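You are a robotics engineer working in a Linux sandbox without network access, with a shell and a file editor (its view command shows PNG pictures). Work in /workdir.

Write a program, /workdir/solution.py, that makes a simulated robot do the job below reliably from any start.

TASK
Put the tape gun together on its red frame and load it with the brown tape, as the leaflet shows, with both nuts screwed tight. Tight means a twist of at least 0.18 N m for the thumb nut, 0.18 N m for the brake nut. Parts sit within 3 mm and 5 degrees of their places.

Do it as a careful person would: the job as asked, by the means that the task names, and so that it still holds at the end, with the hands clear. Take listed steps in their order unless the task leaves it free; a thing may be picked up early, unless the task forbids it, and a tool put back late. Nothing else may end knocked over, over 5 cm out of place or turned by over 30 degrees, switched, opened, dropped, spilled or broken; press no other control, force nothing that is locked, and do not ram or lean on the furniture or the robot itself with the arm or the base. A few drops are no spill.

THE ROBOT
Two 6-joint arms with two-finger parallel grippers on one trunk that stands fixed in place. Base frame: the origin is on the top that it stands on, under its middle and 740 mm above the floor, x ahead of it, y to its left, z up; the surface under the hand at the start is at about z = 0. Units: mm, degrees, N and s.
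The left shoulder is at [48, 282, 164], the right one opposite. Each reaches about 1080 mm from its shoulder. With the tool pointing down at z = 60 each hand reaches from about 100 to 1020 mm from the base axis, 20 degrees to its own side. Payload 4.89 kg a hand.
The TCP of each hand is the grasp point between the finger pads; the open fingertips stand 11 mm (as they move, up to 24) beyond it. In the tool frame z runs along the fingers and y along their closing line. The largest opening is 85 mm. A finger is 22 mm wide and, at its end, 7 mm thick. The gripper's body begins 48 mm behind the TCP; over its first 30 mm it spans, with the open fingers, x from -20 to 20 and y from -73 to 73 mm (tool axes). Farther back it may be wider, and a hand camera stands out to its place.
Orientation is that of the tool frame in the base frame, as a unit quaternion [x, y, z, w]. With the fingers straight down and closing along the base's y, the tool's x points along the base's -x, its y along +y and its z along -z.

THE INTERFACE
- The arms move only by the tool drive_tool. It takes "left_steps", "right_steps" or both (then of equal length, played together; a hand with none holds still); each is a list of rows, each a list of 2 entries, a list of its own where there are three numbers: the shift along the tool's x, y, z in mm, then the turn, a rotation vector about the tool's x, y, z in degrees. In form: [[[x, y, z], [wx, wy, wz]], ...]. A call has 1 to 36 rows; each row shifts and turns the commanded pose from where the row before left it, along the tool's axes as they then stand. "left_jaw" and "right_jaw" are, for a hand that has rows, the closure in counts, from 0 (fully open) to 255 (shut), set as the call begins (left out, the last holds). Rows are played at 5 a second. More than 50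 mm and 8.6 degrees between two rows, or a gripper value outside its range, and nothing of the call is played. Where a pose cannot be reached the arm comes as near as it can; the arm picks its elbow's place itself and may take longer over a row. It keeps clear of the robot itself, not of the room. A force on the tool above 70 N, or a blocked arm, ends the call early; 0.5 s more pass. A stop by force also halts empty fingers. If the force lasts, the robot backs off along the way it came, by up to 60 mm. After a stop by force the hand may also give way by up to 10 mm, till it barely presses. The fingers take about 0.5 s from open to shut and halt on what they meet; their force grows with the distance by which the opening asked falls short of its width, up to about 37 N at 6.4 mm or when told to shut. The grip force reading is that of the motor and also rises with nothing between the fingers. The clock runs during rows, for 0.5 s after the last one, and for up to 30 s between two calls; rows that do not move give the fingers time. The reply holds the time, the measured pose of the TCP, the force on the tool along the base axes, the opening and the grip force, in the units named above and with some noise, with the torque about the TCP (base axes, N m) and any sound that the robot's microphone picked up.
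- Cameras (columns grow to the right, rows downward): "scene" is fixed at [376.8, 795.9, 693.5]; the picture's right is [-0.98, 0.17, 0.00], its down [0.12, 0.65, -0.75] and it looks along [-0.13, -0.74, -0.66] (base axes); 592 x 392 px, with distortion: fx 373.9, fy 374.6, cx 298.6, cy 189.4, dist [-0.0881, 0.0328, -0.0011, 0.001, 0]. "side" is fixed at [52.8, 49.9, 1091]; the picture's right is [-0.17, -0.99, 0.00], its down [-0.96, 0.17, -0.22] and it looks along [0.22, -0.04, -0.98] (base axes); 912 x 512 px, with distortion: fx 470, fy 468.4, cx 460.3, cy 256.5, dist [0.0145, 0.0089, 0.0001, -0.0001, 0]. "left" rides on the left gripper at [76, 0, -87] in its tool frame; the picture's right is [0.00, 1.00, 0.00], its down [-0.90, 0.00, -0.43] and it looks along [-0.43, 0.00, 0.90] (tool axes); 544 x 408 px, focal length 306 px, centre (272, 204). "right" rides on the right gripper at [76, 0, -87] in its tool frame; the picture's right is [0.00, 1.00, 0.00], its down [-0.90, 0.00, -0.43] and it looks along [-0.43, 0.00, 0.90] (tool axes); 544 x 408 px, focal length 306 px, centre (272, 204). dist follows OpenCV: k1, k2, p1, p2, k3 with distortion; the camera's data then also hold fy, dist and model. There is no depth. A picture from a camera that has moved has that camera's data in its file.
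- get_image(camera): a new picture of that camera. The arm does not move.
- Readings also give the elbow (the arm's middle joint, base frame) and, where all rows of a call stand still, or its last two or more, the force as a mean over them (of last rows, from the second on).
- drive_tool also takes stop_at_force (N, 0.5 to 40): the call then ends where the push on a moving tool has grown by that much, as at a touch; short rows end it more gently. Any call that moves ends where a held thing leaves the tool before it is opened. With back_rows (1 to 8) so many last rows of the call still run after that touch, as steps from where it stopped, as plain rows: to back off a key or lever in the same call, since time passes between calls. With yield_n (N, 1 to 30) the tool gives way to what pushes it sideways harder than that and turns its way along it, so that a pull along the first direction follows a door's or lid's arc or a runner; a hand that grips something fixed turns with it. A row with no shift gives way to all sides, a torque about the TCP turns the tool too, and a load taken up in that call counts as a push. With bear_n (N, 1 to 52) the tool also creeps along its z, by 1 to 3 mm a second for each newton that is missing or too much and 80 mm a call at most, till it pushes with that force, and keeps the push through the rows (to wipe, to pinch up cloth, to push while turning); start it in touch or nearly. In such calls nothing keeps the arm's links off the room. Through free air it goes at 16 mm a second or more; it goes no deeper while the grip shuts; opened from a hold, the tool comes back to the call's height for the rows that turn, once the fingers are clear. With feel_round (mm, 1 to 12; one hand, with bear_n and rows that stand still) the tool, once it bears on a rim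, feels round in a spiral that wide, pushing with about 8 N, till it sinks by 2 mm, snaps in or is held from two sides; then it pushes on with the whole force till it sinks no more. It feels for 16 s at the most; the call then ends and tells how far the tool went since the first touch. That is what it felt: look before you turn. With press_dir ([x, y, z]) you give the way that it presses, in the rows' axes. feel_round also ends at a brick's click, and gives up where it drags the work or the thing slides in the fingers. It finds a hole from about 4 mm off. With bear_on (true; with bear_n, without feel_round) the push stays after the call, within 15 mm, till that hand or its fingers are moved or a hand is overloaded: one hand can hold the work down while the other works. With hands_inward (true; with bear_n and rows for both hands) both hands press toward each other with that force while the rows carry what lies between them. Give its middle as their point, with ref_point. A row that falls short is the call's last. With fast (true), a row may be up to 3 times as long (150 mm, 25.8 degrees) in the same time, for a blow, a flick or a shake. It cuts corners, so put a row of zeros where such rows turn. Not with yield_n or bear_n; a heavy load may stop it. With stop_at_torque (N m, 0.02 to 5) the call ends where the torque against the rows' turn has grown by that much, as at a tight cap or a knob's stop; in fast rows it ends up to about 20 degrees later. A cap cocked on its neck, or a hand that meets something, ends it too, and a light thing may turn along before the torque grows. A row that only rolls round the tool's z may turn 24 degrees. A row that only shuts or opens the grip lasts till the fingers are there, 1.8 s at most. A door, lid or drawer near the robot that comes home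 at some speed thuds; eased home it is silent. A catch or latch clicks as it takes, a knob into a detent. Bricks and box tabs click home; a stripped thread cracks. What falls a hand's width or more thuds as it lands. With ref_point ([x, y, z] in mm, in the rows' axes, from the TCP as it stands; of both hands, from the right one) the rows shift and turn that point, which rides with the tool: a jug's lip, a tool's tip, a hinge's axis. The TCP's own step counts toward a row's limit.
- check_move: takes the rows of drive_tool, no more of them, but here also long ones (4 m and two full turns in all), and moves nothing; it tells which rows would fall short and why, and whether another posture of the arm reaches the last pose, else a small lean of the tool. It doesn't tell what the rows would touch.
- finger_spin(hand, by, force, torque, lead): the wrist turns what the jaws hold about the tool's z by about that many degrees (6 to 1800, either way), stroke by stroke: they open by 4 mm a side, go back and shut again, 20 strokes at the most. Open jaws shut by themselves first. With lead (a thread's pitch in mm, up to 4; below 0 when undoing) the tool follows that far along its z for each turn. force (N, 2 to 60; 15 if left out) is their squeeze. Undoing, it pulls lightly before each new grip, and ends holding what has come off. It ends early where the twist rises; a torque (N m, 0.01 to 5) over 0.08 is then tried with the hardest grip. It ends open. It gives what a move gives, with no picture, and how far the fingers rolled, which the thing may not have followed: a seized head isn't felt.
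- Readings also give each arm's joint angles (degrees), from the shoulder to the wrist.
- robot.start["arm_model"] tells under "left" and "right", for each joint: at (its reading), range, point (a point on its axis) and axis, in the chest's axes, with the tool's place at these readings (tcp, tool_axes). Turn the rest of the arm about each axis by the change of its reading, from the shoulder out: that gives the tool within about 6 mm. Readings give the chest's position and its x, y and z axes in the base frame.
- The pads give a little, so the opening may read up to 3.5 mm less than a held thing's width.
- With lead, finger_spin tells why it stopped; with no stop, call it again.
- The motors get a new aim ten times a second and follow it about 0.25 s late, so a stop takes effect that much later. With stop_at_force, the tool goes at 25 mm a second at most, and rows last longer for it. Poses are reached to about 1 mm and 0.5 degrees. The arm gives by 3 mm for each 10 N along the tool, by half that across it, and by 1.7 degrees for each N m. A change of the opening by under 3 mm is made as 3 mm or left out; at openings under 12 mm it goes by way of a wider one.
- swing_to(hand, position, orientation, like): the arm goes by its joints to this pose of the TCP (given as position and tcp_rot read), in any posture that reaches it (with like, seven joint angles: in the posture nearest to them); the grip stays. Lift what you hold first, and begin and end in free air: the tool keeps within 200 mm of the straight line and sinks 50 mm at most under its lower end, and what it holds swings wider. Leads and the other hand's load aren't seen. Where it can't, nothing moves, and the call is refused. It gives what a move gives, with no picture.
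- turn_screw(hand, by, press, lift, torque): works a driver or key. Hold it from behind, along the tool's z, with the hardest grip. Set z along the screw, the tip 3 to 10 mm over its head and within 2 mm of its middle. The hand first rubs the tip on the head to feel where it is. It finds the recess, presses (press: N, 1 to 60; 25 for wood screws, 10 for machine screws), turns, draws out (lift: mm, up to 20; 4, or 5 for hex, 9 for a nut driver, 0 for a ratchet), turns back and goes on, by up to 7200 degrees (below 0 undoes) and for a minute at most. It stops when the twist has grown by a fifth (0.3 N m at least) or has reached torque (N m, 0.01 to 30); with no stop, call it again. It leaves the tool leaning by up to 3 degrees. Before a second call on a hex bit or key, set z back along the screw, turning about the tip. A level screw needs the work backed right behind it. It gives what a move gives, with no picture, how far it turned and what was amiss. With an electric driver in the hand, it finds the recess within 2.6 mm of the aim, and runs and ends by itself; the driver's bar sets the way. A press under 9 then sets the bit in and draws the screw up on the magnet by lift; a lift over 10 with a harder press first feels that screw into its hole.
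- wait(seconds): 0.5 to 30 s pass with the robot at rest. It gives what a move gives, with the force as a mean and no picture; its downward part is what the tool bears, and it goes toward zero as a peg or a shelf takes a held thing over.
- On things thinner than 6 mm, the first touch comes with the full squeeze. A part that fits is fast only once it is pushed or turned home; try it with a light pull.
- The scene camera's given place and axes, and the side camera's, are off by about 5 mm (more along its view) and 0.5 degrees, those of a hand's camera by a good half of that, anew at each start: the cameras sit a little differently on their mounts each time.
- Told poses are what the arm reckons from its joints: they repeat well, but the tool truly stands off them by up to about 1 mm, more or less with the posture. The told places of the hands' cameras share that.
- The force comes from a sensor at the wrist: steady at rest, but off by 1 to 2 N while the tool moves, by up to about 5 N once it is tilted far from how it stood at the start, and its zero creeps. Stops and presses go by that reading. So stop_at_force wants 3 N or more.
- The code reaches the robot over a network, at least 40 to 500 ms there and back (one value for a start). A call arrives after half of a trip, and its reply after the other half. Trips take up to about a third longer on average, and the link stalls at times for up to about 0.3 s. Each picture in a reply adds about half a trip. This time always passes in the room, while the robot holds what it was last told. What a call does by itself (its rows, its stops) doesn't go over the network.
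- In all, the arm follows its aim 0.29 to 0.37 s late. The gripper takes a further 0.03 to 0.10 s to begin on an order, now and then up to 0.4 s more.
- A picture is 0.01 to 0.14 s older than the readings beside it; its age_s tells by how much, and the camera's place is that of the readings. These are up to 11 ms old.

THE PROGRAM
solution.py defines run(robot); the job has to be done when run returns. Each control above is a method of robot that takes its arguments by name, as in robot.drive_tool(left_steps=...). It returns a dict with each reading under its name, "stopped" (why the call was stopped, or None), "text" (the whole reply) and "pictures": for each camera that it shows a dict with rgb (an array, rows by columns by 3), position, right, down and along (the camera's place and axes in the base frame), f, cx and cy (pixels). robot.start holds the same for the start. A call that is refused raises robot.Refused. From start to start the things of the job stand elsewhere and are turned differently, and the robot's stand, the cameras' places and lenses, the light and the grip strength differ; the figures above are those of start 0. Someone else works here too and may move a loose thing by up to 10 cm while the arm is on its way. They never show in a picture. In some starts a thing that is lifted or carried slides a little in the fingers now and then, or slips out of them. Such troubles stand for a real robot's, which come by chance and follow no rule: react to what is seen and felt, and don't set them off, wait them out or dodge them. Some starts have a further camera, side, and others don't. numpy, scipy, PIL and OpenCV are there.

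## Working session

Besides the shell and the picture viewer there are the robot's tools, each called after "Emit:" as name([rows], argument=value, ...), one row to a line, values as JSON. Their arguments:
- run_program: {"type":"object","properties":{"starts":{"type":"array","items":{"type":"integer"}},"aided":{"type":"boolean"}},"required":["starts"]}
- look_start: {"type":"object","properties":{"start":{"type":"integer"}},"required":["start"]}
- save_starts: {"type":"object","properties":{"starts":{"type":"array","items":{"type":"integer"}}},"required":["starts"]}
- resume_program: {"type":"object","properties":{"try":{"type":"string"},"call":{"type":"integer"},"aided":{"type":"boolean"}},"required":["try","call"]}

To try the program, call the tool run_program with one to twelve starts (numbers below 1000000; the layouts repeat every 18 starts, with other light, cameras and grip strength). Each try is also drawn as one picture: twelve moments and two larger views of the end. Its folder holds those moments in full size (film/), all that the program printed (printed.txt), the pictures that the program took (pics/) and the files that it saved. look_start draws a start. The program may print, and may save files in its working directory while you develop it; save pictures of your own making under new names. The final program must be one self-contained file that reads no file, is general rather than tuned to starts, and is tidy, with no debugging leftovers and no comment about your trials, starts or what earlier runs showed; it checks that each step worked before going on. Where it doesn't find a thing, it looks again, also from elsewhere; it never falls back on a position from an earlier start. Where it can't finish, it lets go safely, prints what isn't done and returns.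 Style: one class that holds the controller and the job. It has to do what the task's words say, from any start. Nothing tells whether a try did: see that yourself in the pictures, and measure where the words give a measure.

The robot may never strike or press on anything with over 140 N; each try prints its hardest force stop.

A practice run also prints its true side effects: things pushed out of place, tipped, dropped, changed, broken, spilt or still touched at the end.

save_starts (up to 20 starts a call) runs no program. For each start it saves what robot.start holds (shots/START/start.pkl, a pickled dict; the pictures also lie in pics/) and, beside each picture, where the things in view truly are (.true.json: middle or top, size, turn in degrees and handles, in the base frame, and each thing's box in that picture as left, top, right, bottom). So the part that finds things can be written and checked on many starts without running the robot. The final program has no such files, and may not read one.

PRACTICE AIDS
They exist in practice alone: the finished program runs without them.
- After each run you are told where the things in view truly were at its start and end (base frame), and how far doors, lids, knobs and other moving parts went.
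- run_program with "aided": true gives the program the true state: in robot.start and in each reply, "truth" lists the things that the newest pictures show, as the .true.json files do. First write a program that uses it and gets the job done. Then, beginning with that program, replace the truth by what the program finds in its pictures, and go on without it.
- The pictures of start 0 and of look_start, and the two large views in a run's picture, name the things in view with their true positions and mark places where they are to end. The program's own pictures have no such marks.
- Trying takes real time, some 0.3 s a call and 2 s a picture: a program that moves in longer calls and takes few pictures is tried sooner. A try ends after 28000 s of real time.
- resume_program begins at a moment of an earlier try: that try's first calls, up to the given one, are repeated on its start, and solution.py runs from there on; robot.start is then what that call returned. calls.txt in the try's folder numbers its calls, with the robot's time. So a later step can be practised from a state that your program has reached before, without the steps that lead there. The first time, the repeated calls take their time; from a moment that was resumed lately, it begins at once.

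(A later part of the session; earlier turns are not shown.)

```bash
cd /workdir && ls . dev runs && cat dev/geo.py dev/arm.py dev/e5.py
```

```text
.:
dev
pics
runs
shots
solution.py
start0

dev:
arm.py
base.py
e1.py
e2.py
e3.py
e4.py
e5.py
fitdev.py
geo.py
m_frame.py
m_frame2.py
m_parts.py
t_gamma.py
tile.py

runs:
002_start0
003_start0
004_start0
005_start0
006_start0
007_start0
import cv2
import numpy as np
from scipy.spatial.transform import Rotation


def rigid(place=(0, 0, 0), turn=(0, 0, 0)):
    """A pose as a 4 x 4 matrix, from a place (mm) and a rotation vector (degrees)."""
    pose = np.eye(4)
    pose[:3, :3] = cv2.Rodrigues(np.radians(np.asarray(turn, float)))[0]
    pose[:3, 3] = place
    return pose


def upright(x, y, z=0.0, yaw=0.0):
    return rigid((x, y, z), (0, 0, yaw))


def inverse(pose):
    result = np.eye(4)
    result[:3, :3] = pose[:3, :3].T
    result[:3, 3] = -pose[:3, :3].T @ pose[:3, 3]
    return result


def carry(pose, points):
    return np.asarray(points, float) @ pose[:3, :3].T + pose[:3, 3]


def turn_of(pose):
    return Rotation.from_matrix(pose[:3, :3]).as_rotvec(degrees=True)


def yaw_of(pose):
    return float(np.degrees(np.arctan2(pose[1, 0] - pose[0, 1], pose[0, 0] + pose[1, 1])))


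def unit(vectors):
    return vectors / (np.linalg.norm(vectors, axis=-1, keepdims=True) + 1e-12)


def circle(radius, x=0.0, y=0.0, corners=36):
    angles = np.arange(corners) * 2 * np.pi / corners
    radius = radius * (1 + (np.pi / corners) ** 2 / 3)
    return np.stack([x + radius * np.cos(angles), y + radius * np.sin(angles)], 1)


def box(x0, x1, y0, y1):
    return np.array([[x0, y0], [x1, y0], [x1, y1], [x0, y1]], float)


def prism(outline, low, high, top=None, use='tsb'):
    """A convex solid over an anticlockwise outline; `use` names the edges that are matched (top, side, bottom)."""
    outline = np.asarray(outline, float)
    under = np.c_[outline, np.full(len(outline), low)]
    over = np.c_[outline if top is None else top, np.full(len(outline), high)]
    sides = unit(np.cross(np.roll(under, -1, 0) - under, over - under))
    up = np.tile([0.0, 0.0, 1.0], (len(outline), 1))
    edges = {'t': (over, np.roll(over, -1, 0), sides, up),
             's': (under, over, sides, np.roll(sides, 1, 0)),
             'b': (under, np.roll(under, -1, 0), sides, -up)}
    normals = np.r_[sides, up[:1], -up[:1]]
    return {'corners': np.r_[under, over], 'normals': normals,
            'offsets': np.r_[(sides * under).sum(1), high, -low],
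            'edges': [np.stack(edges[key], 1) for key in use]}


def mark(outline, height, facing=1.0):
    """The rim of a hole in a level face."""
    points = np.c_[outline, np.full(len(outline), height)]
    normal = np.tile([0.0, 0.0, facing], (len(points), 1))
    return {'edges': [np.stack([points, np.roll(points, -1, 0), normal, 0 * normal], 1)]}


def model(*pieces, spacing=2.0, counts=None):
    """Points along the pieces' edges, each with its direction and the normals of its two faces."""
    edges = np.concatenate([e for piece in pieces for e in piece['edges']])
    if counts is None:
        counts = np.maximum(1, np.round(np.linalg.norm(edges[:, 1] - edges[:, 0], axis=1) / spacing)).astype(int)
    share = np.concatenate([(np.arange(n) + 0.5) / n for n in counts])[:, None]
    start, end, face_a, face_b = np.repeat(edges, counts, 0).transpose(1, 0, 2)
    return {'points': start + share * (end - start), 'along': unit(end - start), 'face_a': face_a, 'face_b': face_b,
            'sharp': (face_a * face_b).sum(1) < 0.8, 'solids': [p for p in pieces if 'normals' in p], 'counts': counts}


def hidden(solids, points, eye, grow=-0.15):
    """Which of the points one of the solids hides from the eye."""
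    result = np.zeros(len(points), bool)
    for solid in solids:
        start = solid['normals'] @ eye - solid['offsets'] - grow
        end = points @ solid['normals'].T - solid['offsets'] - grow
        crossing = start / np.where(np.abs(start - end) < 1e-9, 1e-9, start - end)
        enter = np.where((start > 0) & (end <= 0), crossing, 0).max(1)
        leave = np.where((start <= 0) & (end > 0), crossing, 1).min(1)
        result |= ~((start > 0) & (end > 0)).any(1) & (enter < leave)
    return result


def project(view, points):
    """Pixels of points given in the camera's frame."""
    return view['centre'] + view['focal'] * points[..., :2] / np.maximum(points[..., 2:], 1.0)


def visible_edges(shape, seen_at, view, covers=()):
    """Indices of a shape's edge points that show; poses are given in the camera's frame."""
    eye = inverse(seen_at)[:3, 3]
    sight = unit(eye - shape['points'])
    front_a, front_b = (sight * shape['face_a']).sum(1) > 0, (sight * shape['face_b']).sum(1) > 0
    index = np.flatnonzero((front_a != front_b) | (front_a & shape['sharp']))
    local = carry(seen_at, shape['points'][index])
    pixels = project(view, local)
    height, width = view['image'].shape[:2]
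    keep = (local[:, 2] > 20) & (pixels > 4).all(1) & (pixels < (width - 5, height - 5)).all(1)
    keep &= ~hidden(shape['solids'], shape['points'][index], eye)
    for solids, pose in covers:
        keep &= ~hidden(solids, carry(inverse(pose), local), inverse(pose)[:3, 3], grow=0.7)
    return index[keep]


def find_edges(view, pixels, tangents, reach):
    """For each point, the normal, the way along it to the likeliest edge (px) and that edge's strength."""
    normals = np.stack([tangents[:, 1], -tangents[:, 0]], 1)
    steps = np.arange(-reach - 1.5, reach + 1.51, 0.5)
    line = pixels[:, None] + steps[None, :, None] * normals[:, None]
    profile = sum(cv2.remap(view['image'], (line + side * tangents[:, None]).astype(np.float32), None,
                            cv2.INTER_CUBIC, borderMode=cv2.BORDER_REPLICATE) for side in (-1, 0, 1)) / 3
    slope = np.linalg.norm((profile[:, 2:] - profile[:, :-2]).reshape(len(pixels), len(steps) - 2, -1), axis=2)
    middle, before, after = slope[:, 1:-1], slope[:, :-2], slope[:, 2:]
    steps = steps[2:-2]
    worth = np.where((middle >= before) & (middle > after), np.sqrt(middle), 0) * np.exp(-0.8 * (steps / reach) ** 2)
    best = np.arange(len(pixels)), worth.argmax(1)
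    bend = np.minimum(before[best] - 2 * middle[best] + after[best], -1e-6)
    shift = steps[best[1]] + 0.25 * np.clip((before[best] - after[best]) / bend, -1, 1)
    return normals, shift, np.where(worth[best] > 0, middle[best], 0)


# ---------------------------------------------------------------- the arms' kinematics and bulk

SIDE = {'left': 1, 'right': -1}
OTHER = {'left': 'right', 'right': 'left'}
SHOULDER_Z, UPPER_ARM, FOREARM, WRIST_OFFSET, WRIST_LINK, WRIST_TO_TCP = 164.0, 425.0, 392.0, 134.0, 100.0, 242.0
POINTING_DOWN = np.diag([-1.0, 1.0, -1.0, 1.0])
CAMERA_MOUNT = rigid((76, 0, -86.8), (0, -25.48, 0)) @ rigid(turn=(0, 0, 90))
MAST = np.array([[0, 0, 0, 0, 0, 30, 48], [-50, 0, 92, 38, 0, 92, 30], [0, 0, 100, -150, 0, 820, 24],
                 [-130, -30, 860, -130, 30, 860, 75]], float)


def fingertip(opening):
    """How far the fingertips stand beyond the TCP."""
    return 24 - 61.4 * (1 - np.sqrt(1 - ((opening / 2 - 7.2) / 57.15) ** 2))


def finger_solids(opening):
    """The gripper as it hides things from its own camera, in the tool's frame."""
    half, tip = opening / 2, fingertip(opening)
    solids = [prism(box(-20, 20, -42, 42), -100, -48)]
    for side in (-1, 1):
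        def span(x, near, far):
            return box(-x, x, *sorted((side * near, side * far)))
        solids += [prism(span(11.3, half, half + 8), tip - 38, tip), prism(span(9, half + 7, half + 13), tip - 38, tip - 5),
                   prism(span(20, 4, 74), -90, tip - 36, span(19, half - 1, half + 36))]
    return solids


def hand_balls(opening):
    """The gripper and its camera as balls (x, y, z, radius) in the tool's frame."""
    half, tip = opening / 2, fingertip(opening)
    balls = [(0, 0, -100, 42), (0, 0, -135, 42), (81, 0, -99, 25), (52, 0, -118, 14), (-42, 0, -102, 24)]
    for side in (-1, 1):
        balls += [(0, side * 16, -68, 22)]
        for x in (-8, 8):
            balls += [(x, side * (half + 3.5), tip - 3.5, 3.7), (1.3 * x, side * (half + 10), tip - 45, 10),
                      (x, side * (half + 26), tip - 53, 9), (1.3 * x, side * (57 + half / 5), -66 - half / 2, 11)]
            balls += [(0.75 * x, side * (half + 6.5), tip - back, 6) for back in (11, 20, 29)]
    return np.array(balls)


def tool_poses(base, side, stances):
    """Tool poses of stances: heading and reach from the arm's base, height, roll and pitch of the tool."""
    heading, reach, height, roll, pitch = np.atleast_2d(stances).T
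    cos, sin = np.cos(np.radians(heading)), np.sin(np.radians(heading))
    poses = np.tile(np.eye(4), (len(heading), 1, 1))
    poses[:, :3, :3] = Rotation.from_euler('ZY', np.c_[heading + roll, 180 + pitch], degrees=True).as_matrix()
    poses[:, :3, 3] = np.c_[base[0] + reach * cos + side * WRIST_OFFSET * sin,
                            base[1] + reach * sin - side * WRIST_OFFSET * cos, height]
    return poses


def stance_of(base, side, pose):
    """The stance nearest to a tool pose whose fingers close along a level line."""
    away = pose[:2, 3] - base
    reach = np.sqrt(max(away @ away - WRIST_OFFSET ** 2, 1.0))
    heading = np.degrees(np.arctan2(away[1], away[0]) + side * np.arctan2(WRIST_OFFSET, reach))
    yaw = np.degrees(np.arctan2(-pose[0, 1], pose[1, 1]))
    pitch = np.degrees(np.arctan2(pose[2, 0], -pose[2, 2]))
    return np.array([heading, reach, pose[2, 3], (yaw - heading + 180) % 360 - 180, pitch])


def skeleton(base, side, poses):
    """An arm's links as capsules (start, end, radius) at each tool pose, and the room left in its joints (degrees)."""
    axis = poses[:, :3, 2]
    wrist = poses[:, :3, 3] - WRIST_TO_TCP * axis
    foot, up = np.tile(np.r_[base, 0.0], (len(poses), 1)), np.array([0.0, 0.0, 1.0])
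    away = (wrist - foot)[:, :2]
    distance = np.linalg.norm(away, axis=1)
    heading = np.arctan2(away[:, 1], away[:, 0]) + side * np.arcsin(np.minimum(WRIST_OFFSET / distance, 1))
    out = np.c_[np.cos(heading), np.sin(heading), 0 * heading]
    inward = side * np.cross(out, up)
    link = unit(np.cross(axis, -side * inward))
    knuckle = wrist - WRIST_LINK * link
    shoulder = foot + SHOULDER_Z * up
    ahead, above = ((knuckle - shoulder) * out).sum(1), knuckle[:, 2] - SHOULDER_Z
    bend = np.arccos(np.clip((ahead ** 2 + above ** 2 - UPPER_ARM ** 2 - FOREARM ** 2) / (2 * UPPER_ARM * FOREARM), -1, 1))
    lean = np.arctan2(ahead, above) - np.arctan2(FOREARM * np.sin(bend), UPPER_ARM + FOREARM * np.cos(bend))
    elbow = shoulder + UPPER_ARM * (np.sin(lean)[:, None] * out + np.cos(lean)[:, None] * up)
    roll = np.arctan2((np.cross(link, poses[:, :3, 0]) * axis).sum(1), -(link * poses[:, :3, 0]).sum(1))
    room = np.min([172 - np.degrees(np.abs(roll)), np.degrees(bend) - 16, 160 - np.degrees(bend), distance - 160,
                   55 - np.degrees(np.abs(np.arcsin((axis * inward).sum(1))))], 0)
    links = [(foot, shoulder, 66), (shoulder, shoulder + 150 * inward, 62),
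             (shoulder + 138 * inward, elbow + 138 * inward, 52), (elbow + 150 * inward, elbow + 10 * inward, 62),
             (elbow + 7 * inward, knuckle - 127 * inward, 42), (knuckle - 137 * inward, knuckle, 42),
             (knuckle - 12 * link, wrist, 42), (wrist - 12 * axis, wrist + 100 * axis, 42)]
    return np.stack([np.c_[a, b, np.full(len(poses), r)] for a, b, r in links], 1), room


def arm_balls(links, poses, hand):
    """Balls that fill the links from the shoulder outward, followed by the hand's balls."""
    balls = []
    for link, count in zip(links.transpose(1, 0, 2)[1:], (3, 8, 3, 9, 4, 3, 4)):
        share = np.linspace(0, 1, count)[None, :, None]
        centres = link[:, None, :3] * (1 - share) + link[:, None, 3:6] * share
        balls.append(np.concatenate([centres, np.broadcast_to(link[:, None, 6:], (len(poses), count, 1))], 2))
    centres = hand[:, :3] @ poses[:, :3, :3].transpose(0, 2, 1) + poses[:, None, :3, 3]
    balls.append(np.concatenate([centres, np.broadcast_to(hand[:, 3:], (len(poses), len(hand), 1))], 2))
    return np.concatenate(balls, 1)


def capsule_gaps(balls, capsules):
    """Gaps between balls (poses, n, 4) and capsules (poses or 1, m, 7), as (poses, n, m)."""
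    start, span = capsules[:, None, :, :3], (capsules[..., 3:6] - capsules[..., :3])[:, None]
    offset = balls[:, :, None, :3] - start
    share = np.clip((offset * span).sum(-1) / ((span * span).sum(-1) + 1e-9), 0, 1)
    return np.linalg.norm(offset - share[..., None] * span, axis=-1) - balls[:, :, None, 3] - capsules[:, None, :, 6]
import pickle
class X:
    def __init__(s,robot):
        s.r=robot; s.last=robot.start; s.base={h:np.array(robot.start['arm_model'][h]['point'][0][:2]) for h in SIDE}
        s.aim={h:s.pose(h) for h in SIDE}
    def pose(s,h):
        T=np.eye(4); T[:3,:3]=Rotation.from_quat(s.last[h+'_tcp_rot']).as_matrix(); T[:3,3]=s.last[h+'_position']; return T
    def rows(s,a,poses):
        out=[]
        for p in poses:
            d=inverse(a)@p; out.append([d[:3,3].tolist(),turn_of(d).tolist()]); a=p
        return out
    def line(s,h,a,b,k=1):
        n=int(np.ceil(max(np.hypot(np.radians(b[0]-a[0])*(max(a[1],b[1])+60),np.linalg.norm((b-a)[1:3]))/42,(abs(b[0]-a[0]+b[3]-a[3])+abs(b[4]-a[4]))/7.5,abs(b[0]-a[0])/7.5,1)/k))
        return tool_poses(s.base[h],SIDE[h],a+np.linspace(0,1,n+1)[1:,None]*(b-a))
    def go(s,h,st):
        P=s.line(h,stance_of(s.base[h],SIDE[h],s.aim[h]),np.array(st,float)); rows=s.rows(s.aim[h],P)+[[[0,0,0],[0,0,0]]]
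        while rows:
            s.last=s.r.drive_tool(**{h+'_steps':rows[:36]}); rows=rows[36:]
        s.aim[h]=P[-1]; e=s.pose(h)@inverse(P[-1]); L,room=skeleton(s.base[h],SIDE[h],s.pose(h)[None])
        print(h,st,'err',s.pose(h)[:3,3]-P[-1][:3,3],turn_of(e),s.last['stopped'],s.last[h+'_joint angles'],s.last[h+'_elbow'],L[0,2,3:6],room)
def run(robot):
    np.set_printoptions(precision=2,suppress=True,linewidth=170)
    x=X(robot); rng=np.random.default_rng(0); data=[]
    x.go('right',[0,330,450,0,0]); x.go('left',[0,330,450,0,0])
    for k in range(10): x.go('left',[-20,400,300-k*10,0,0])
    H=hand_balls(85)
    for park in ([0,330,450,0,0],[0,200,680,0,0],[75,200,680,0,0]):
        x.go('right',park); x.go('left',[-20,400,300,0,0])
        Lr,_=skeleton(x.base['right'],-1,x.pose('right')[None]); Br=arm_balls(Lr,x.pose('right')[None],H)[0,34:]
        caps=np.r_[Lr[0],np.c_[Br[:,:3],Br]]
        S=rng.uniform([-110,100,20,-165,0],[30,800,200,165,0],(20000,5)); S[::3,4]=rng.uniform(-25,25,len(S[::3]))
        G=[];
        for i in range(0,len(S),1000):
            P=tool_poses(x.base['left'],1,S[i:i+1000]); L,room=skeleton(x.base['left'],1,P); B=arm_balls(L,P,H)
            G.append(np.c_[capsule_gaps(B[:,27:],L[:,:3]).min((1,2)),capsule_gaps(B,MAST[None]).min((1,2)),capsule_gaps(B,caps[None]).min((1,2)),room,P[:,0,3]])
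        G=np.concatenate(G)
        for c in ((0,1,2) if park[2]==450 else (2,)):
            oth=np.delete(G[:,:3],c,1).min(1)
            idx=np.flatnonzero((G[:,c]>-15)&(G[:,c]<45)&(oth>50)&(G[:,3]>0)&(G[:,4]>30))[:110]
            for i in idx:
                a=stance_of(x.base['left'],1,x.aim['left']); hi=S[i].copy(); hi[2]=max(hi[2],60); 
                if c==0: hi[1]+=100
                elif c==1: hi[0]+=15 if S[i,0]>-75 else 0; hi[2]+=60
                else: hi[1]-=90; hi[0]+=6
                P=np.r_[x.line('left',a,hi,3),x.line('left',hi,S[i],3)]
                t=robot.check_move(left_steps=x.rows(x.aim['left'],P))['text']
                data.append((park,c,S[i],P,G[i],t,caps))
    pickle.dump(data,open('cm.pkl','wb'))
```

```bash
cd /workdir && cat dev/fitdev.py dev/m_frame.py dev/m_frame2.py dev/m_parts.py dev/tile.py
```

```text
import sys; sys.path.insert(0,'/workdir/dev')
from geo import *
from tile import load, tile
np.set_printoptions(precision=2,suppress=True,linewidth=170)
MOUNT=np.eye(4); a=np.radians(25.48); MOUNT[:3,:3]=np.array([[0,1,0],[-np.cos(a),0,-np.sin(a)],[-np.sin(a),0,np.cos(a)]]).T; MOUNT[:3,3]=[76,0,-86.8]
def mkview(d,h=None):
    rgb=d['rgb']; im=np.log(cv2.GaussianBlur(rgb.astype(np.float32),(0,0),0.6)+12)
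    C=np.eye(4); U,_,Vt=np.linalg.svd(np.array([d['right'],d['down'],d['along']]).T); C[:3,:3]=U@Vt; C[:3,3]=d['position']
    v=dict(rgb=rgb,image=im,focal=d['f'],centre=np.array([d['cx'],d['cy']])-.5,told=C,hand=h)
    if h:
        T=C@inverse(MOUNT); v['tool_cam']=T.copy(); T[:3,3]=d['pose'][h][0]; v['tool']=T
    return v
OPEN=[prism(box(-13,13,41,70),-60,13),prism(box(-13,13,-70,-41),-60,13),prism(box(-22,22,38,80),-70,-18),prism(box(-22,22,-80,-38),-70,-18),prism(box(-40,40,-70,70),-90,-45)]
def solve(x0,sig,build,reaches=(6,4,3,2,1.5,1.5),verbose=True):
    """build(x,ref)-> list of (view, shape, seen_at, covers)"""
    x=np.array(x0,float); x0=x.copy(); sig=np.array(sig,float)
    for reach in reaches:
        items=build(x,None); obs=[]
        for v,sh,T,cov in items:
            i=visible_edges(sh,T,v,cov)
            px=project(v,carry(T,sh['points'][i])); t=project(v,carry(T,sh['points'][i]+.1*sh['along'][i]))-px
            n,s,g=find_edges(v,px,unit(t),reach)
            obs.append((i,n,(px*n).sum(1)+s,np.clip((g-.02)/.12,0,1),px,s))
        def res(x):
            return np.concatenate([(project(v,carry(T,sh['points'][o[0]]))*o[1]).sum(1)-o[2] for (v,sh,T,_),o in zip(build(x,items),obs)])
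        w0=np.concatenate([o[3] for o in obs]); r=res(x)
        J=np.stack([(res(x+.01*e)-r)/.01 for e in np.eye(len(x))],1); dx=0*x
        for it in range(8):
            e=r+J@dx; w=w0/(1+(e/(.25*reach))**2)**2
            H=J.T@(J*w[:,None])/.3**2/3+np.diag(1/sig**2)
            dx=-np.linalg.solve(H,J.T@(w*r)/.3**2/3+(x-x0)/sig**2)
        x=x+dx
    e=r+J@dx
    if verbose: print('n',len(e),'inl',round(np.mean((abs(e)<.6)&(w0>.2)),3),'mad',round(np.median(abs(e[w0>.2])),3))
    return x,np.sqrt(np.diag(np.linalg.inv(H))),items,obs
def draw(items,obs,s=4,pad=12,flip=True,size=None):
    out=[]; seen={}
    for (v,sh,T,_),o in zip(items,obs): seen.setdefault(id(v),(v,[]))[1].append(o)
    for v,os_ in seen.values():
        px=np.concatenate([o[4] for o in os_]); sft=np.concatenate([o[5] for o in os_]); w=np.concatenate([o[3] for o in os_])
        if not len(px): continue
        lo=np.maximum(px.min(0)-pad,0).astype(int); hi=(px.max(0)+pad).astype(int)
        im=(255*(v['rgb'][lo[1]:hi[1],lo[0]:hi[0]]/255.)**.6).astype(np.uint8)
        if size: s=size/max(im.shape[:2])
        im=cv2.resize(im,None,fx=s,fy=s,interpolation=cv2.INTER_CUBIC)
        for p,d,k in zip(px,sft,w):
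            cv2.circle(im,tuple(np.round(((p-lo+.5)*s-.5)*16).astype(int)),18,(0,255,0) if abs(d)<.6 and k>.2 else (0,200,255) if k<=.2 else (255,0,255),-1,cv2.LINE_AA,4)
        out.append(im[::-1,::-1] if flip else im)
    return out
from fitdev import *
def rounded(P,rad,n=5):
    out=[];P=np.array(P,float)
    for i,p in enumerate(P):
        a=unit(P[i-1]-p);b=unit(P[(i+1)%len(P)]-p);h=np.arccos(a@b)/2;c=p+unit(a+b)*rad[i]/np.sin(h)
        s=p+a*rad[i]/np.tan(h)-c;a0=np.arctan2(s[1],s[0])
        for t in np.linspace(0,np.pi-2*h,n): out.append(c+rad[i]*np.array([np.cos(a0+t),np.sin(a0+t)]))
    return np.array(out)
G0=dict(x0=-78,y0=-59.5,x1=50.5,x2=78.5,y2=12,x3=62,y3=60.5,x4=14,y4=57,y5=-24,r0=8,r1=8,r2=18,r3=18,r4=18,r5=8,zp=16,
  pv=-43.5,pu0=-64,pu1=-31,pu2=9,pu3=33,au=44,av=26.5,ps=4,z0=65,z1=75,z2=84,z3=75,z4=92,rp=3,ra=4,ch=3,rt=2,rta=3,pst=2.4,
  bx0=-3.5,bx1=45.5,by0=-55.5,by1=-31.5,bz=23, wx0=-101,wx1=101,wy0=-81.5,wy1=81.5)
def shape(g,counts=None):
    P=rounded([(g['x0'],g['y0']),(g['x1'],g['y0']),(g['x2'],g['y2']),(g['x3'],g['y3']),(g['x4'],g['y4']),(g['x0'],g['y5'])],[g['r%d'%i] for i in range(6)])
    pcs=[prism(P,12,g['zp'],use='t'),prism(box(g['bx0'],g['bx1'],g['by0'],g['by1']),16,g['bz'],use='t')]
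    s=g['ps'];u,v=g['pu0'],g['pv'];t=g['pst']
    pcs+=[prism(box(u-s,u+s,v-s,v+s),16,g['z0']-g['ch'],use='ts'),prism(box(u-s,u+s,v-s,v+s),g['z0']-g['ch'],g['z0'],box(u-t,u+t,v-t,v+t),use='t')]
    for u,v,z,r,rt in ((g['pu1'],g['pv'],g['z1'],g['rp'],g['rt']),(g['pu2'],g['pv'],g['z2'],g['rp'],g['rt']),(g['pu3'],g['pv'],g['z3'],g['rp'],g['rt']),(g['au'],g['av'],g['z4'],g['ra'],g['rta'])):
        pcs+=[prism(circle(r,u,v,16),16,z-g['ch'],use='s'),prism(circle(r,u,v,16),z-g['ch'],z,circle(rt,u,v,16),use='ts')]
    return model(*pcs,counts=counts)
if __name__=='__main__':
    V=[mkview(load(f'/workdir/runs/005_start0/snap_cal_{h}{k}.pkl'),h) for h in ('left','right') for k in range(12)]
    sh0=shape(G0)
    def mk(keys,per=False,tool='tool'):
        def build(x,ref):
            g=dict(G0); g.update(zip(keys,x[22:]))
            sh=shape(g,ref[0][1]['counts'] if ref else None) if keys else sh0
            out=[]
            for v in V:
                y=x[:11] if v['hand']=='left' else x[11:22]
                M=MOUNT@rigid(y[:3],y[3:6]); F=upright(381+y[6],2+y[7],y[8],-90+y[9])
                out.append((v,sh,inverse(v[tool]@M)@F,[(OPEN,inverse(M))]))
            return out
        return build
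    sg=[3,3,3,.4,.4,.4,2,2,1,1,1]*2
    x,s,it,ob=solve(np.zeros(22),sg,mk([]),(8,6,4,3,2))
    print(x[:11],x[11:])
    keys=[k for k in G0 if k[0]!='w']
    x,s,it,ob=solve(np.r_[x,[G0[k] for k in keys]],sg+[2]*len(keys),mk(keys),(4,3,2,2,1.5,1.5))
    print(x[:11],x[11:22]);print(s[:11]); print({k:(round(float(a),2),round(float(b),2)) for k,a,b in zip(keys,x[22:],s[22:])})
    D=draw(it,ob,size=900); tile([D[2],D[10],D[4],D[21]],2,'/workdir/pics/a.png')
from m_frame import *
G=dict(x0=-87,y0=-16,x1=41,x2=69,y2=54,x3=53,y3=103.8,x4=5,y4=99.8,y5=20,r0=8.5,r1=8,r2=18.5,r3=19.5,r4=18.5,r5=8.5,zp=16,
  bx0=-12,bx1=36,by0=-12,by1=12,bz=24,ch=4,rt=2,pst=2.4,cht=1.2)
def shape2(g,counts=None):
    P=rounded([(g['x0'],g['y0']),(g['x1'],g['y0']),(g['x2'],g['y2']),(g['x3'],g['y3']),(g['x4'],g['y4']),(g['x0'],g['y5'])],[g['r%d'%i] for i in range(6)])
    pcs=[prism(P,12,g['zp'],use='t'),prism(box(g['bx0'],g['bx1'],g['by0'],g['by1']),16,g['bz'],use='t')]
    s=4;u,v=-73,0;t=g['pst']
    pcs+=[prism(box(u-s,u+s,v-s,v+s),16,66-g['ch'],use='ts'),prism(box(u-s,u+s,v-s,v+s),66-g['ch'],66,box(u-t,u+t,v-t,v+t),use='t')]
    for u,v,z,r,rt,ch in ((-40,0,76,3,g['rt'],g['ch']),(0,0,86,3,3-g['cht'],g['cht']),(24,0,76,3,g['rt'],g['ch']),(35,70,92,4,4-g['cht'],g['cht'])):
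        pcs+=[prism(circle(r,u,v,16),16,z-ch,use='s'),prism(circle(r,u,v,16),z-ch,z,circle(rt,u,v,16),use='ts')]
    return model(*pcs,counts=counts)
if __name__=='__main__':
  V=[mkview(load(f'/workdir/runs/005_start0/snap_cal_{h}{k}.pkl'),h) for h in ('left','right') for k in range(12)]
  sh0=shape2(G)
  def mk(keys,tool='tool'):
        def build(x,ref):
            g=dict(G); g.update(zip(keys,x[22:]))
            sh=shape2(g,ref[0][1]['counts'] if ref else None) if keys else sh0
            out=[]
            for v in V:
                y=x[:11] if v['hand']=='left' else x[11:22]
                M=MOUNT@rigid(y[:3],y[3:6]); F=upright(381-43.3+y[6],2-9+y[7],y[8],-90+y[9])
                out.append((v,sh,inverse(v[tool]@M)@F,[(OPEN,inverse(M))]))
            return out
        return build
  sg=[3,3,3,.4,.4,.4,2,2,1,1,1]*2
  for tool in ('tool_cam','tool'):
    x,s,it,ob=solve(np.zeros(22),sg,mk([],tool),(8,6,4,3,2,1.5))
    print(tool,x[:11],x[11:])
    for v,sh,T,cov in it:
        y,s,_,_=solve(np.zeros(6),[3]*6,lambda y,ref:[(v,sh,T@rigid((0,20,60))@rigid(y[:3],y[3:])@rigid((0,-20,-60)),cov)],(2,1.5,1.5),verbose=False)
        print('  ',v['hand'],y)
  keys=list(G)
  x,s,it,ob=solve(np.r_[x,[G[k] for k in keys]],sg+[2]*len(keys),mk(keys),(2,2,1.5,1.5))
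  print(x[:11],x[11:22]);print({k:(round(float(a),2),round(float(b),2)) for k,a,b in zip(keys,x[22:],s[22:])})
from m_frame import *
MC={'left':MOUNT@rigid([-2.08,1.31,3.68],[.07,-.36,-.1]),'right':MOUNT@rigid([-.28,-.25,-3.51],[-.06,-.1,-.2])}
def views(n,ks,h):
    V=[mkview(load(f'/workdir/runs/004_start0/snap_{n}_{k}.pkl'),h) for k in ks]
    for v in V: v['image']=cv2.GaussianBlur(v['rgb'].astype(np.float32),(0,0),0.6)/50
    return V
def fit(V,pose,G,fn,fixed=()):
    keys=[k for k in G if k not in fixed]; n=len(V)
    def mk(keys):
        def build(x,ref):
            g=dict(G); g.update(zip(keys,x[3+3*n:])); sh=model(*fn(g),counts=ref[0][1]['counts'] if ref else None,spacing=1.5)
            F=upright(pose[0]+x[0],pose[1]+x[1],0,pose[2]+x[2])
            return [(v,sh,inverse(rigid(x[3+3*k:6+3*k])@v['tool']@MC[v['hand']])@F,[(OPEN,inverse(MC[v['hand']]))]) for k,v in enumerate(V)]
        return build
    sg=[2,2,2]+[.3]*(3*n)
    x,s,it,ob=solve(np.zeros(3+3*n),sg,mk([]),(5,4,3,2))
    x,s,it,ob=solve(np.r_[x,[G[k] for k in keys]],sg+[2]*len(keys),mk(keys),(3,3,2,2,1.5,1.5))
    print(x[:3],{k:(round(float(a),2),round(float(b),2)) for k,a,b in zip(keys,x[3+3*n:],s[3+3*n:])})
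    return draw(it,ob,size=440,pad=8)
def at(c,off,yaw): return (*carry(upright(*c,0,yaw),[*off,0])[:2],yaw)
def flap(g):
    s,t=g['s'],g['t']
    return [prism(box(-s,s,-s,s),0,g['h']),mark(box(-g['i'],g['i'],-g['i'],g['i']),g['h']),
      prism(box(-t,t,s,g['k']),g['lo'],g['hi'],use='tb'),prism([(-t,g['k']),(t,g['k']),(g['ex'],g['ey']),(g['fx'],g['fy'])],g['lo'],g['hi'])]
def star(r,d,n=12):
    a=np.arange(n)*2*np.pi/n; return np.c_[np.cos(a),np.sin(a)]*r
def grip(g):
    H=[(g['ax'],-12),(g['bx'],g['by']),(g['cx'],g['cy']),(g['dx'],g['dy']),(g['ex'],g['ey']),(g['fx'],-12)]
    return [prism(box(g['x0'],g['x1'],-g['w'],g['w']),0,g['h']),mark(circle(g['r'],0,0,16),g['h']),mark(circle(g['r'],24,0,16),g['h']),
       prism(H,g['lo'],g['hi'],use='t')]
def hub(g):
    t,r,c=g['t'],g['r'],g['c'];p=[prism(circle(g['R'],corners=48),0,g['f'],use='t'),prism(circle(g['b']),g['f'],g['h'],use='ts'),mark(circle(g['i'],corners=24),g['h'])]
    for a,b in ((box(-r,r,-t,t),box(-r+c,r-c,-t,t)),(box(-t,t,-r,r),box(-t,t,-r+c,r-c))):
        p+=[prism(a,g['f'],g['hr']-g['cz'],use='s'),prism(a,g['hr']-g['cz'],g['hr'],b,use='ts')]
    return p
if __name__=='__main__':
  D=[]
  print('flap');D+=fit(views('flap',(0,1,2,3),'left'),at((187,236),(1,-21.8),-56),dict(s=8.2,i=4.4,h=51,t=1.5,k=31,lo=2,hi=50,ex=-6.8,ey=52.5,fx=-9.7,fy=51.5),flap)
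  print('roller');D+=fit(views('roller',range(4),'left'),(285,187,0),dict(r=14,h=51,i=4.5),lambda g:[prism(circle(g['r']),0,g['h'],use='ts'),mark(circle(g['i'],corners=24),g['h'])])
  print('grip');D+=fit(views('grip',range(4),'left'),at((438,417),(-20.5,54),-104),dict(x0=-11,x1=35,w=12,h=44,r=3.6,lo=6,hi=38,ax=-4,bx=14,by=-103,cx=16,cy=-120,dx=50,dy=-115,ex=44,ey=-70,fx=30),grip)
  print('hub');D+=fit(views('hub',range(4),'left'),(207,96,-15),dict(R=42,f=3,b=11.5,h=52,i=6,t=1.8,r=38,c=3,cz=5,hr=51),hub)
  tile(D,4,'/workdir/pics/a.png');D=[]
  print('bar');D+=fit(views('bar',range(4),'left'),at((416,241),(23,0),-71),dict(x0=-85,x1=38,w=14,h=16,r=3.5,a=-40,b=24),lambda g:[prism(box(g['x0'],g['x1'],-g['w'],g['w']),12,g['h'],use='t')]+[mark(circle(g['r'],u,0,16),g['h']) for u in (g['a'],0,g['b'])])
  print('tape');D+=fit(views('parceltape',range(3),'right'),(340,-230,0),dict(r=49,h=48,i=38,m=41),lambda g:[prism(circle(g['r'],corners=72),0,g['h'],use='ts'),mark(circle(g['i'],corners=72),g['h']),mark(circle(g['m'],corners=72),g['h'])])
  print('disc');D+=fit(views('brakedisc',range(2),'right'),(228,-349,0),dict(r=16,h=10,i=5.5),lambda g:[prism(circle(g['r']),0,g['h'],use='ts'),mark(circle(g['i'],corners=24),g['h'])])
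  print('thumb');D+=fit(views('thumbnut',range(3),'right'),(225,-199,-59),dict(r=14,h=16,i=3.5),lambda g:[prism(star(g['r'],0),0,g['h'],use='ts'),mark(circle(g['i'],corners=24),g['h'])])
  print('brake');D+=fit(views('brakenut',range(3),'right'),(323,-376,48),dict(r=18,h=16,i=4.5),lambda g:[prism(star(g['r'],0),0,g['h'],use='ts'),mark(circle(g['i'],corners=24),g['h'])])
  tile(D,4,'/workdir/pics/b.png')
import pickle, numpy as np, cv2, sys
def load(f): return pickle.load(open(f,'rb'))
def tile(ims, cols, out, scale=1):
    h=max(i.shape[0] for i in ims); w=max(i.shape[1] for i in ims)
    rows=(len(ims)+cols-1)//cols
    T=np.zeros((rows*h,cols*w,3),np.uint8)
    for k,i in enumerate(ims):
        if i.ndim==2: i=np.dstack([i]*3)
        T[k//cols*h:k//cols*h+i.shape[0], k%cols*w:k%cols*w+i.shape[1]]=i
    if scale!=1: T=cv2.resize(T,None,fx=scale,fy=scale,interpolation=cv2.INTER_CUBIC)
    cv2.imwrite(out,T[...,::-1])
def proj(d,P):
    q=(np.asarray(P,float)-d['position'])@np.array([d['right'],d['down'],d['along']]).T
    return np.stack([d['cx']+d['f']*q[...,0]/q[...,2]-.5, d['cy']+d['f']*q[...,1]/q[...,2]-.5],-1)
def rect(d,c,yaw,z,half,ppm=6,grid=10,gam=.6):
    """top view in a part's frame: u to the right, v up"""
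    hu,hv=half
    u,v=np.meshgrid(np.arange(-hu*ppm,hu*ppm+1)/ppm,-np.arange(-hv*ppm,hv*ppm+1)/ppm)
    a=np.radians(yaw); P=np.stack([c[0]+u*np.cos(a)-v*np.sin(a),c[1]+u*np.sin(a)+v*np.cos(a),u*0+z],-1)
    m=proj(d,P).astype(np.float32)
    im=cv2.remap(d['rgb'],m[...,0],m[...,1],cv2.INTER_CUBIC); im=(255*(im/255.)**gam).astype(np.uint8)
    o=im.copy()
    for k in range(-(hu//grid)*grid,hu+1,grid):
        cv2.line(o,((k+hu)*ppm,0),((k+hu)*ppm,9999),(0,255,255),1); cv2.putText(im,str(k),((k+hu)*ppm+2,12),0,.4,(255,255,0));cv2.putText(o,str(k),((k+hu)*ppm+2,12),0,.4,(255,255,0))
    for k in range(-(hv//grid)*grid,hv+1,grid):
        cv2.line(o,(0,(hv-k)*ppm),(9999,(hv-k)*ppm),(0,255,255),1); cv2.putText(im,str(k),(2,(hv-k)*ppm-2),0,.4,(255,255,0));cv2.putText(o,str(k),(2,(hv-k)*ppm-2),0,.4,(255,255,0))
    return cv2.addWeighted(im,.75,o,.25,0)
```

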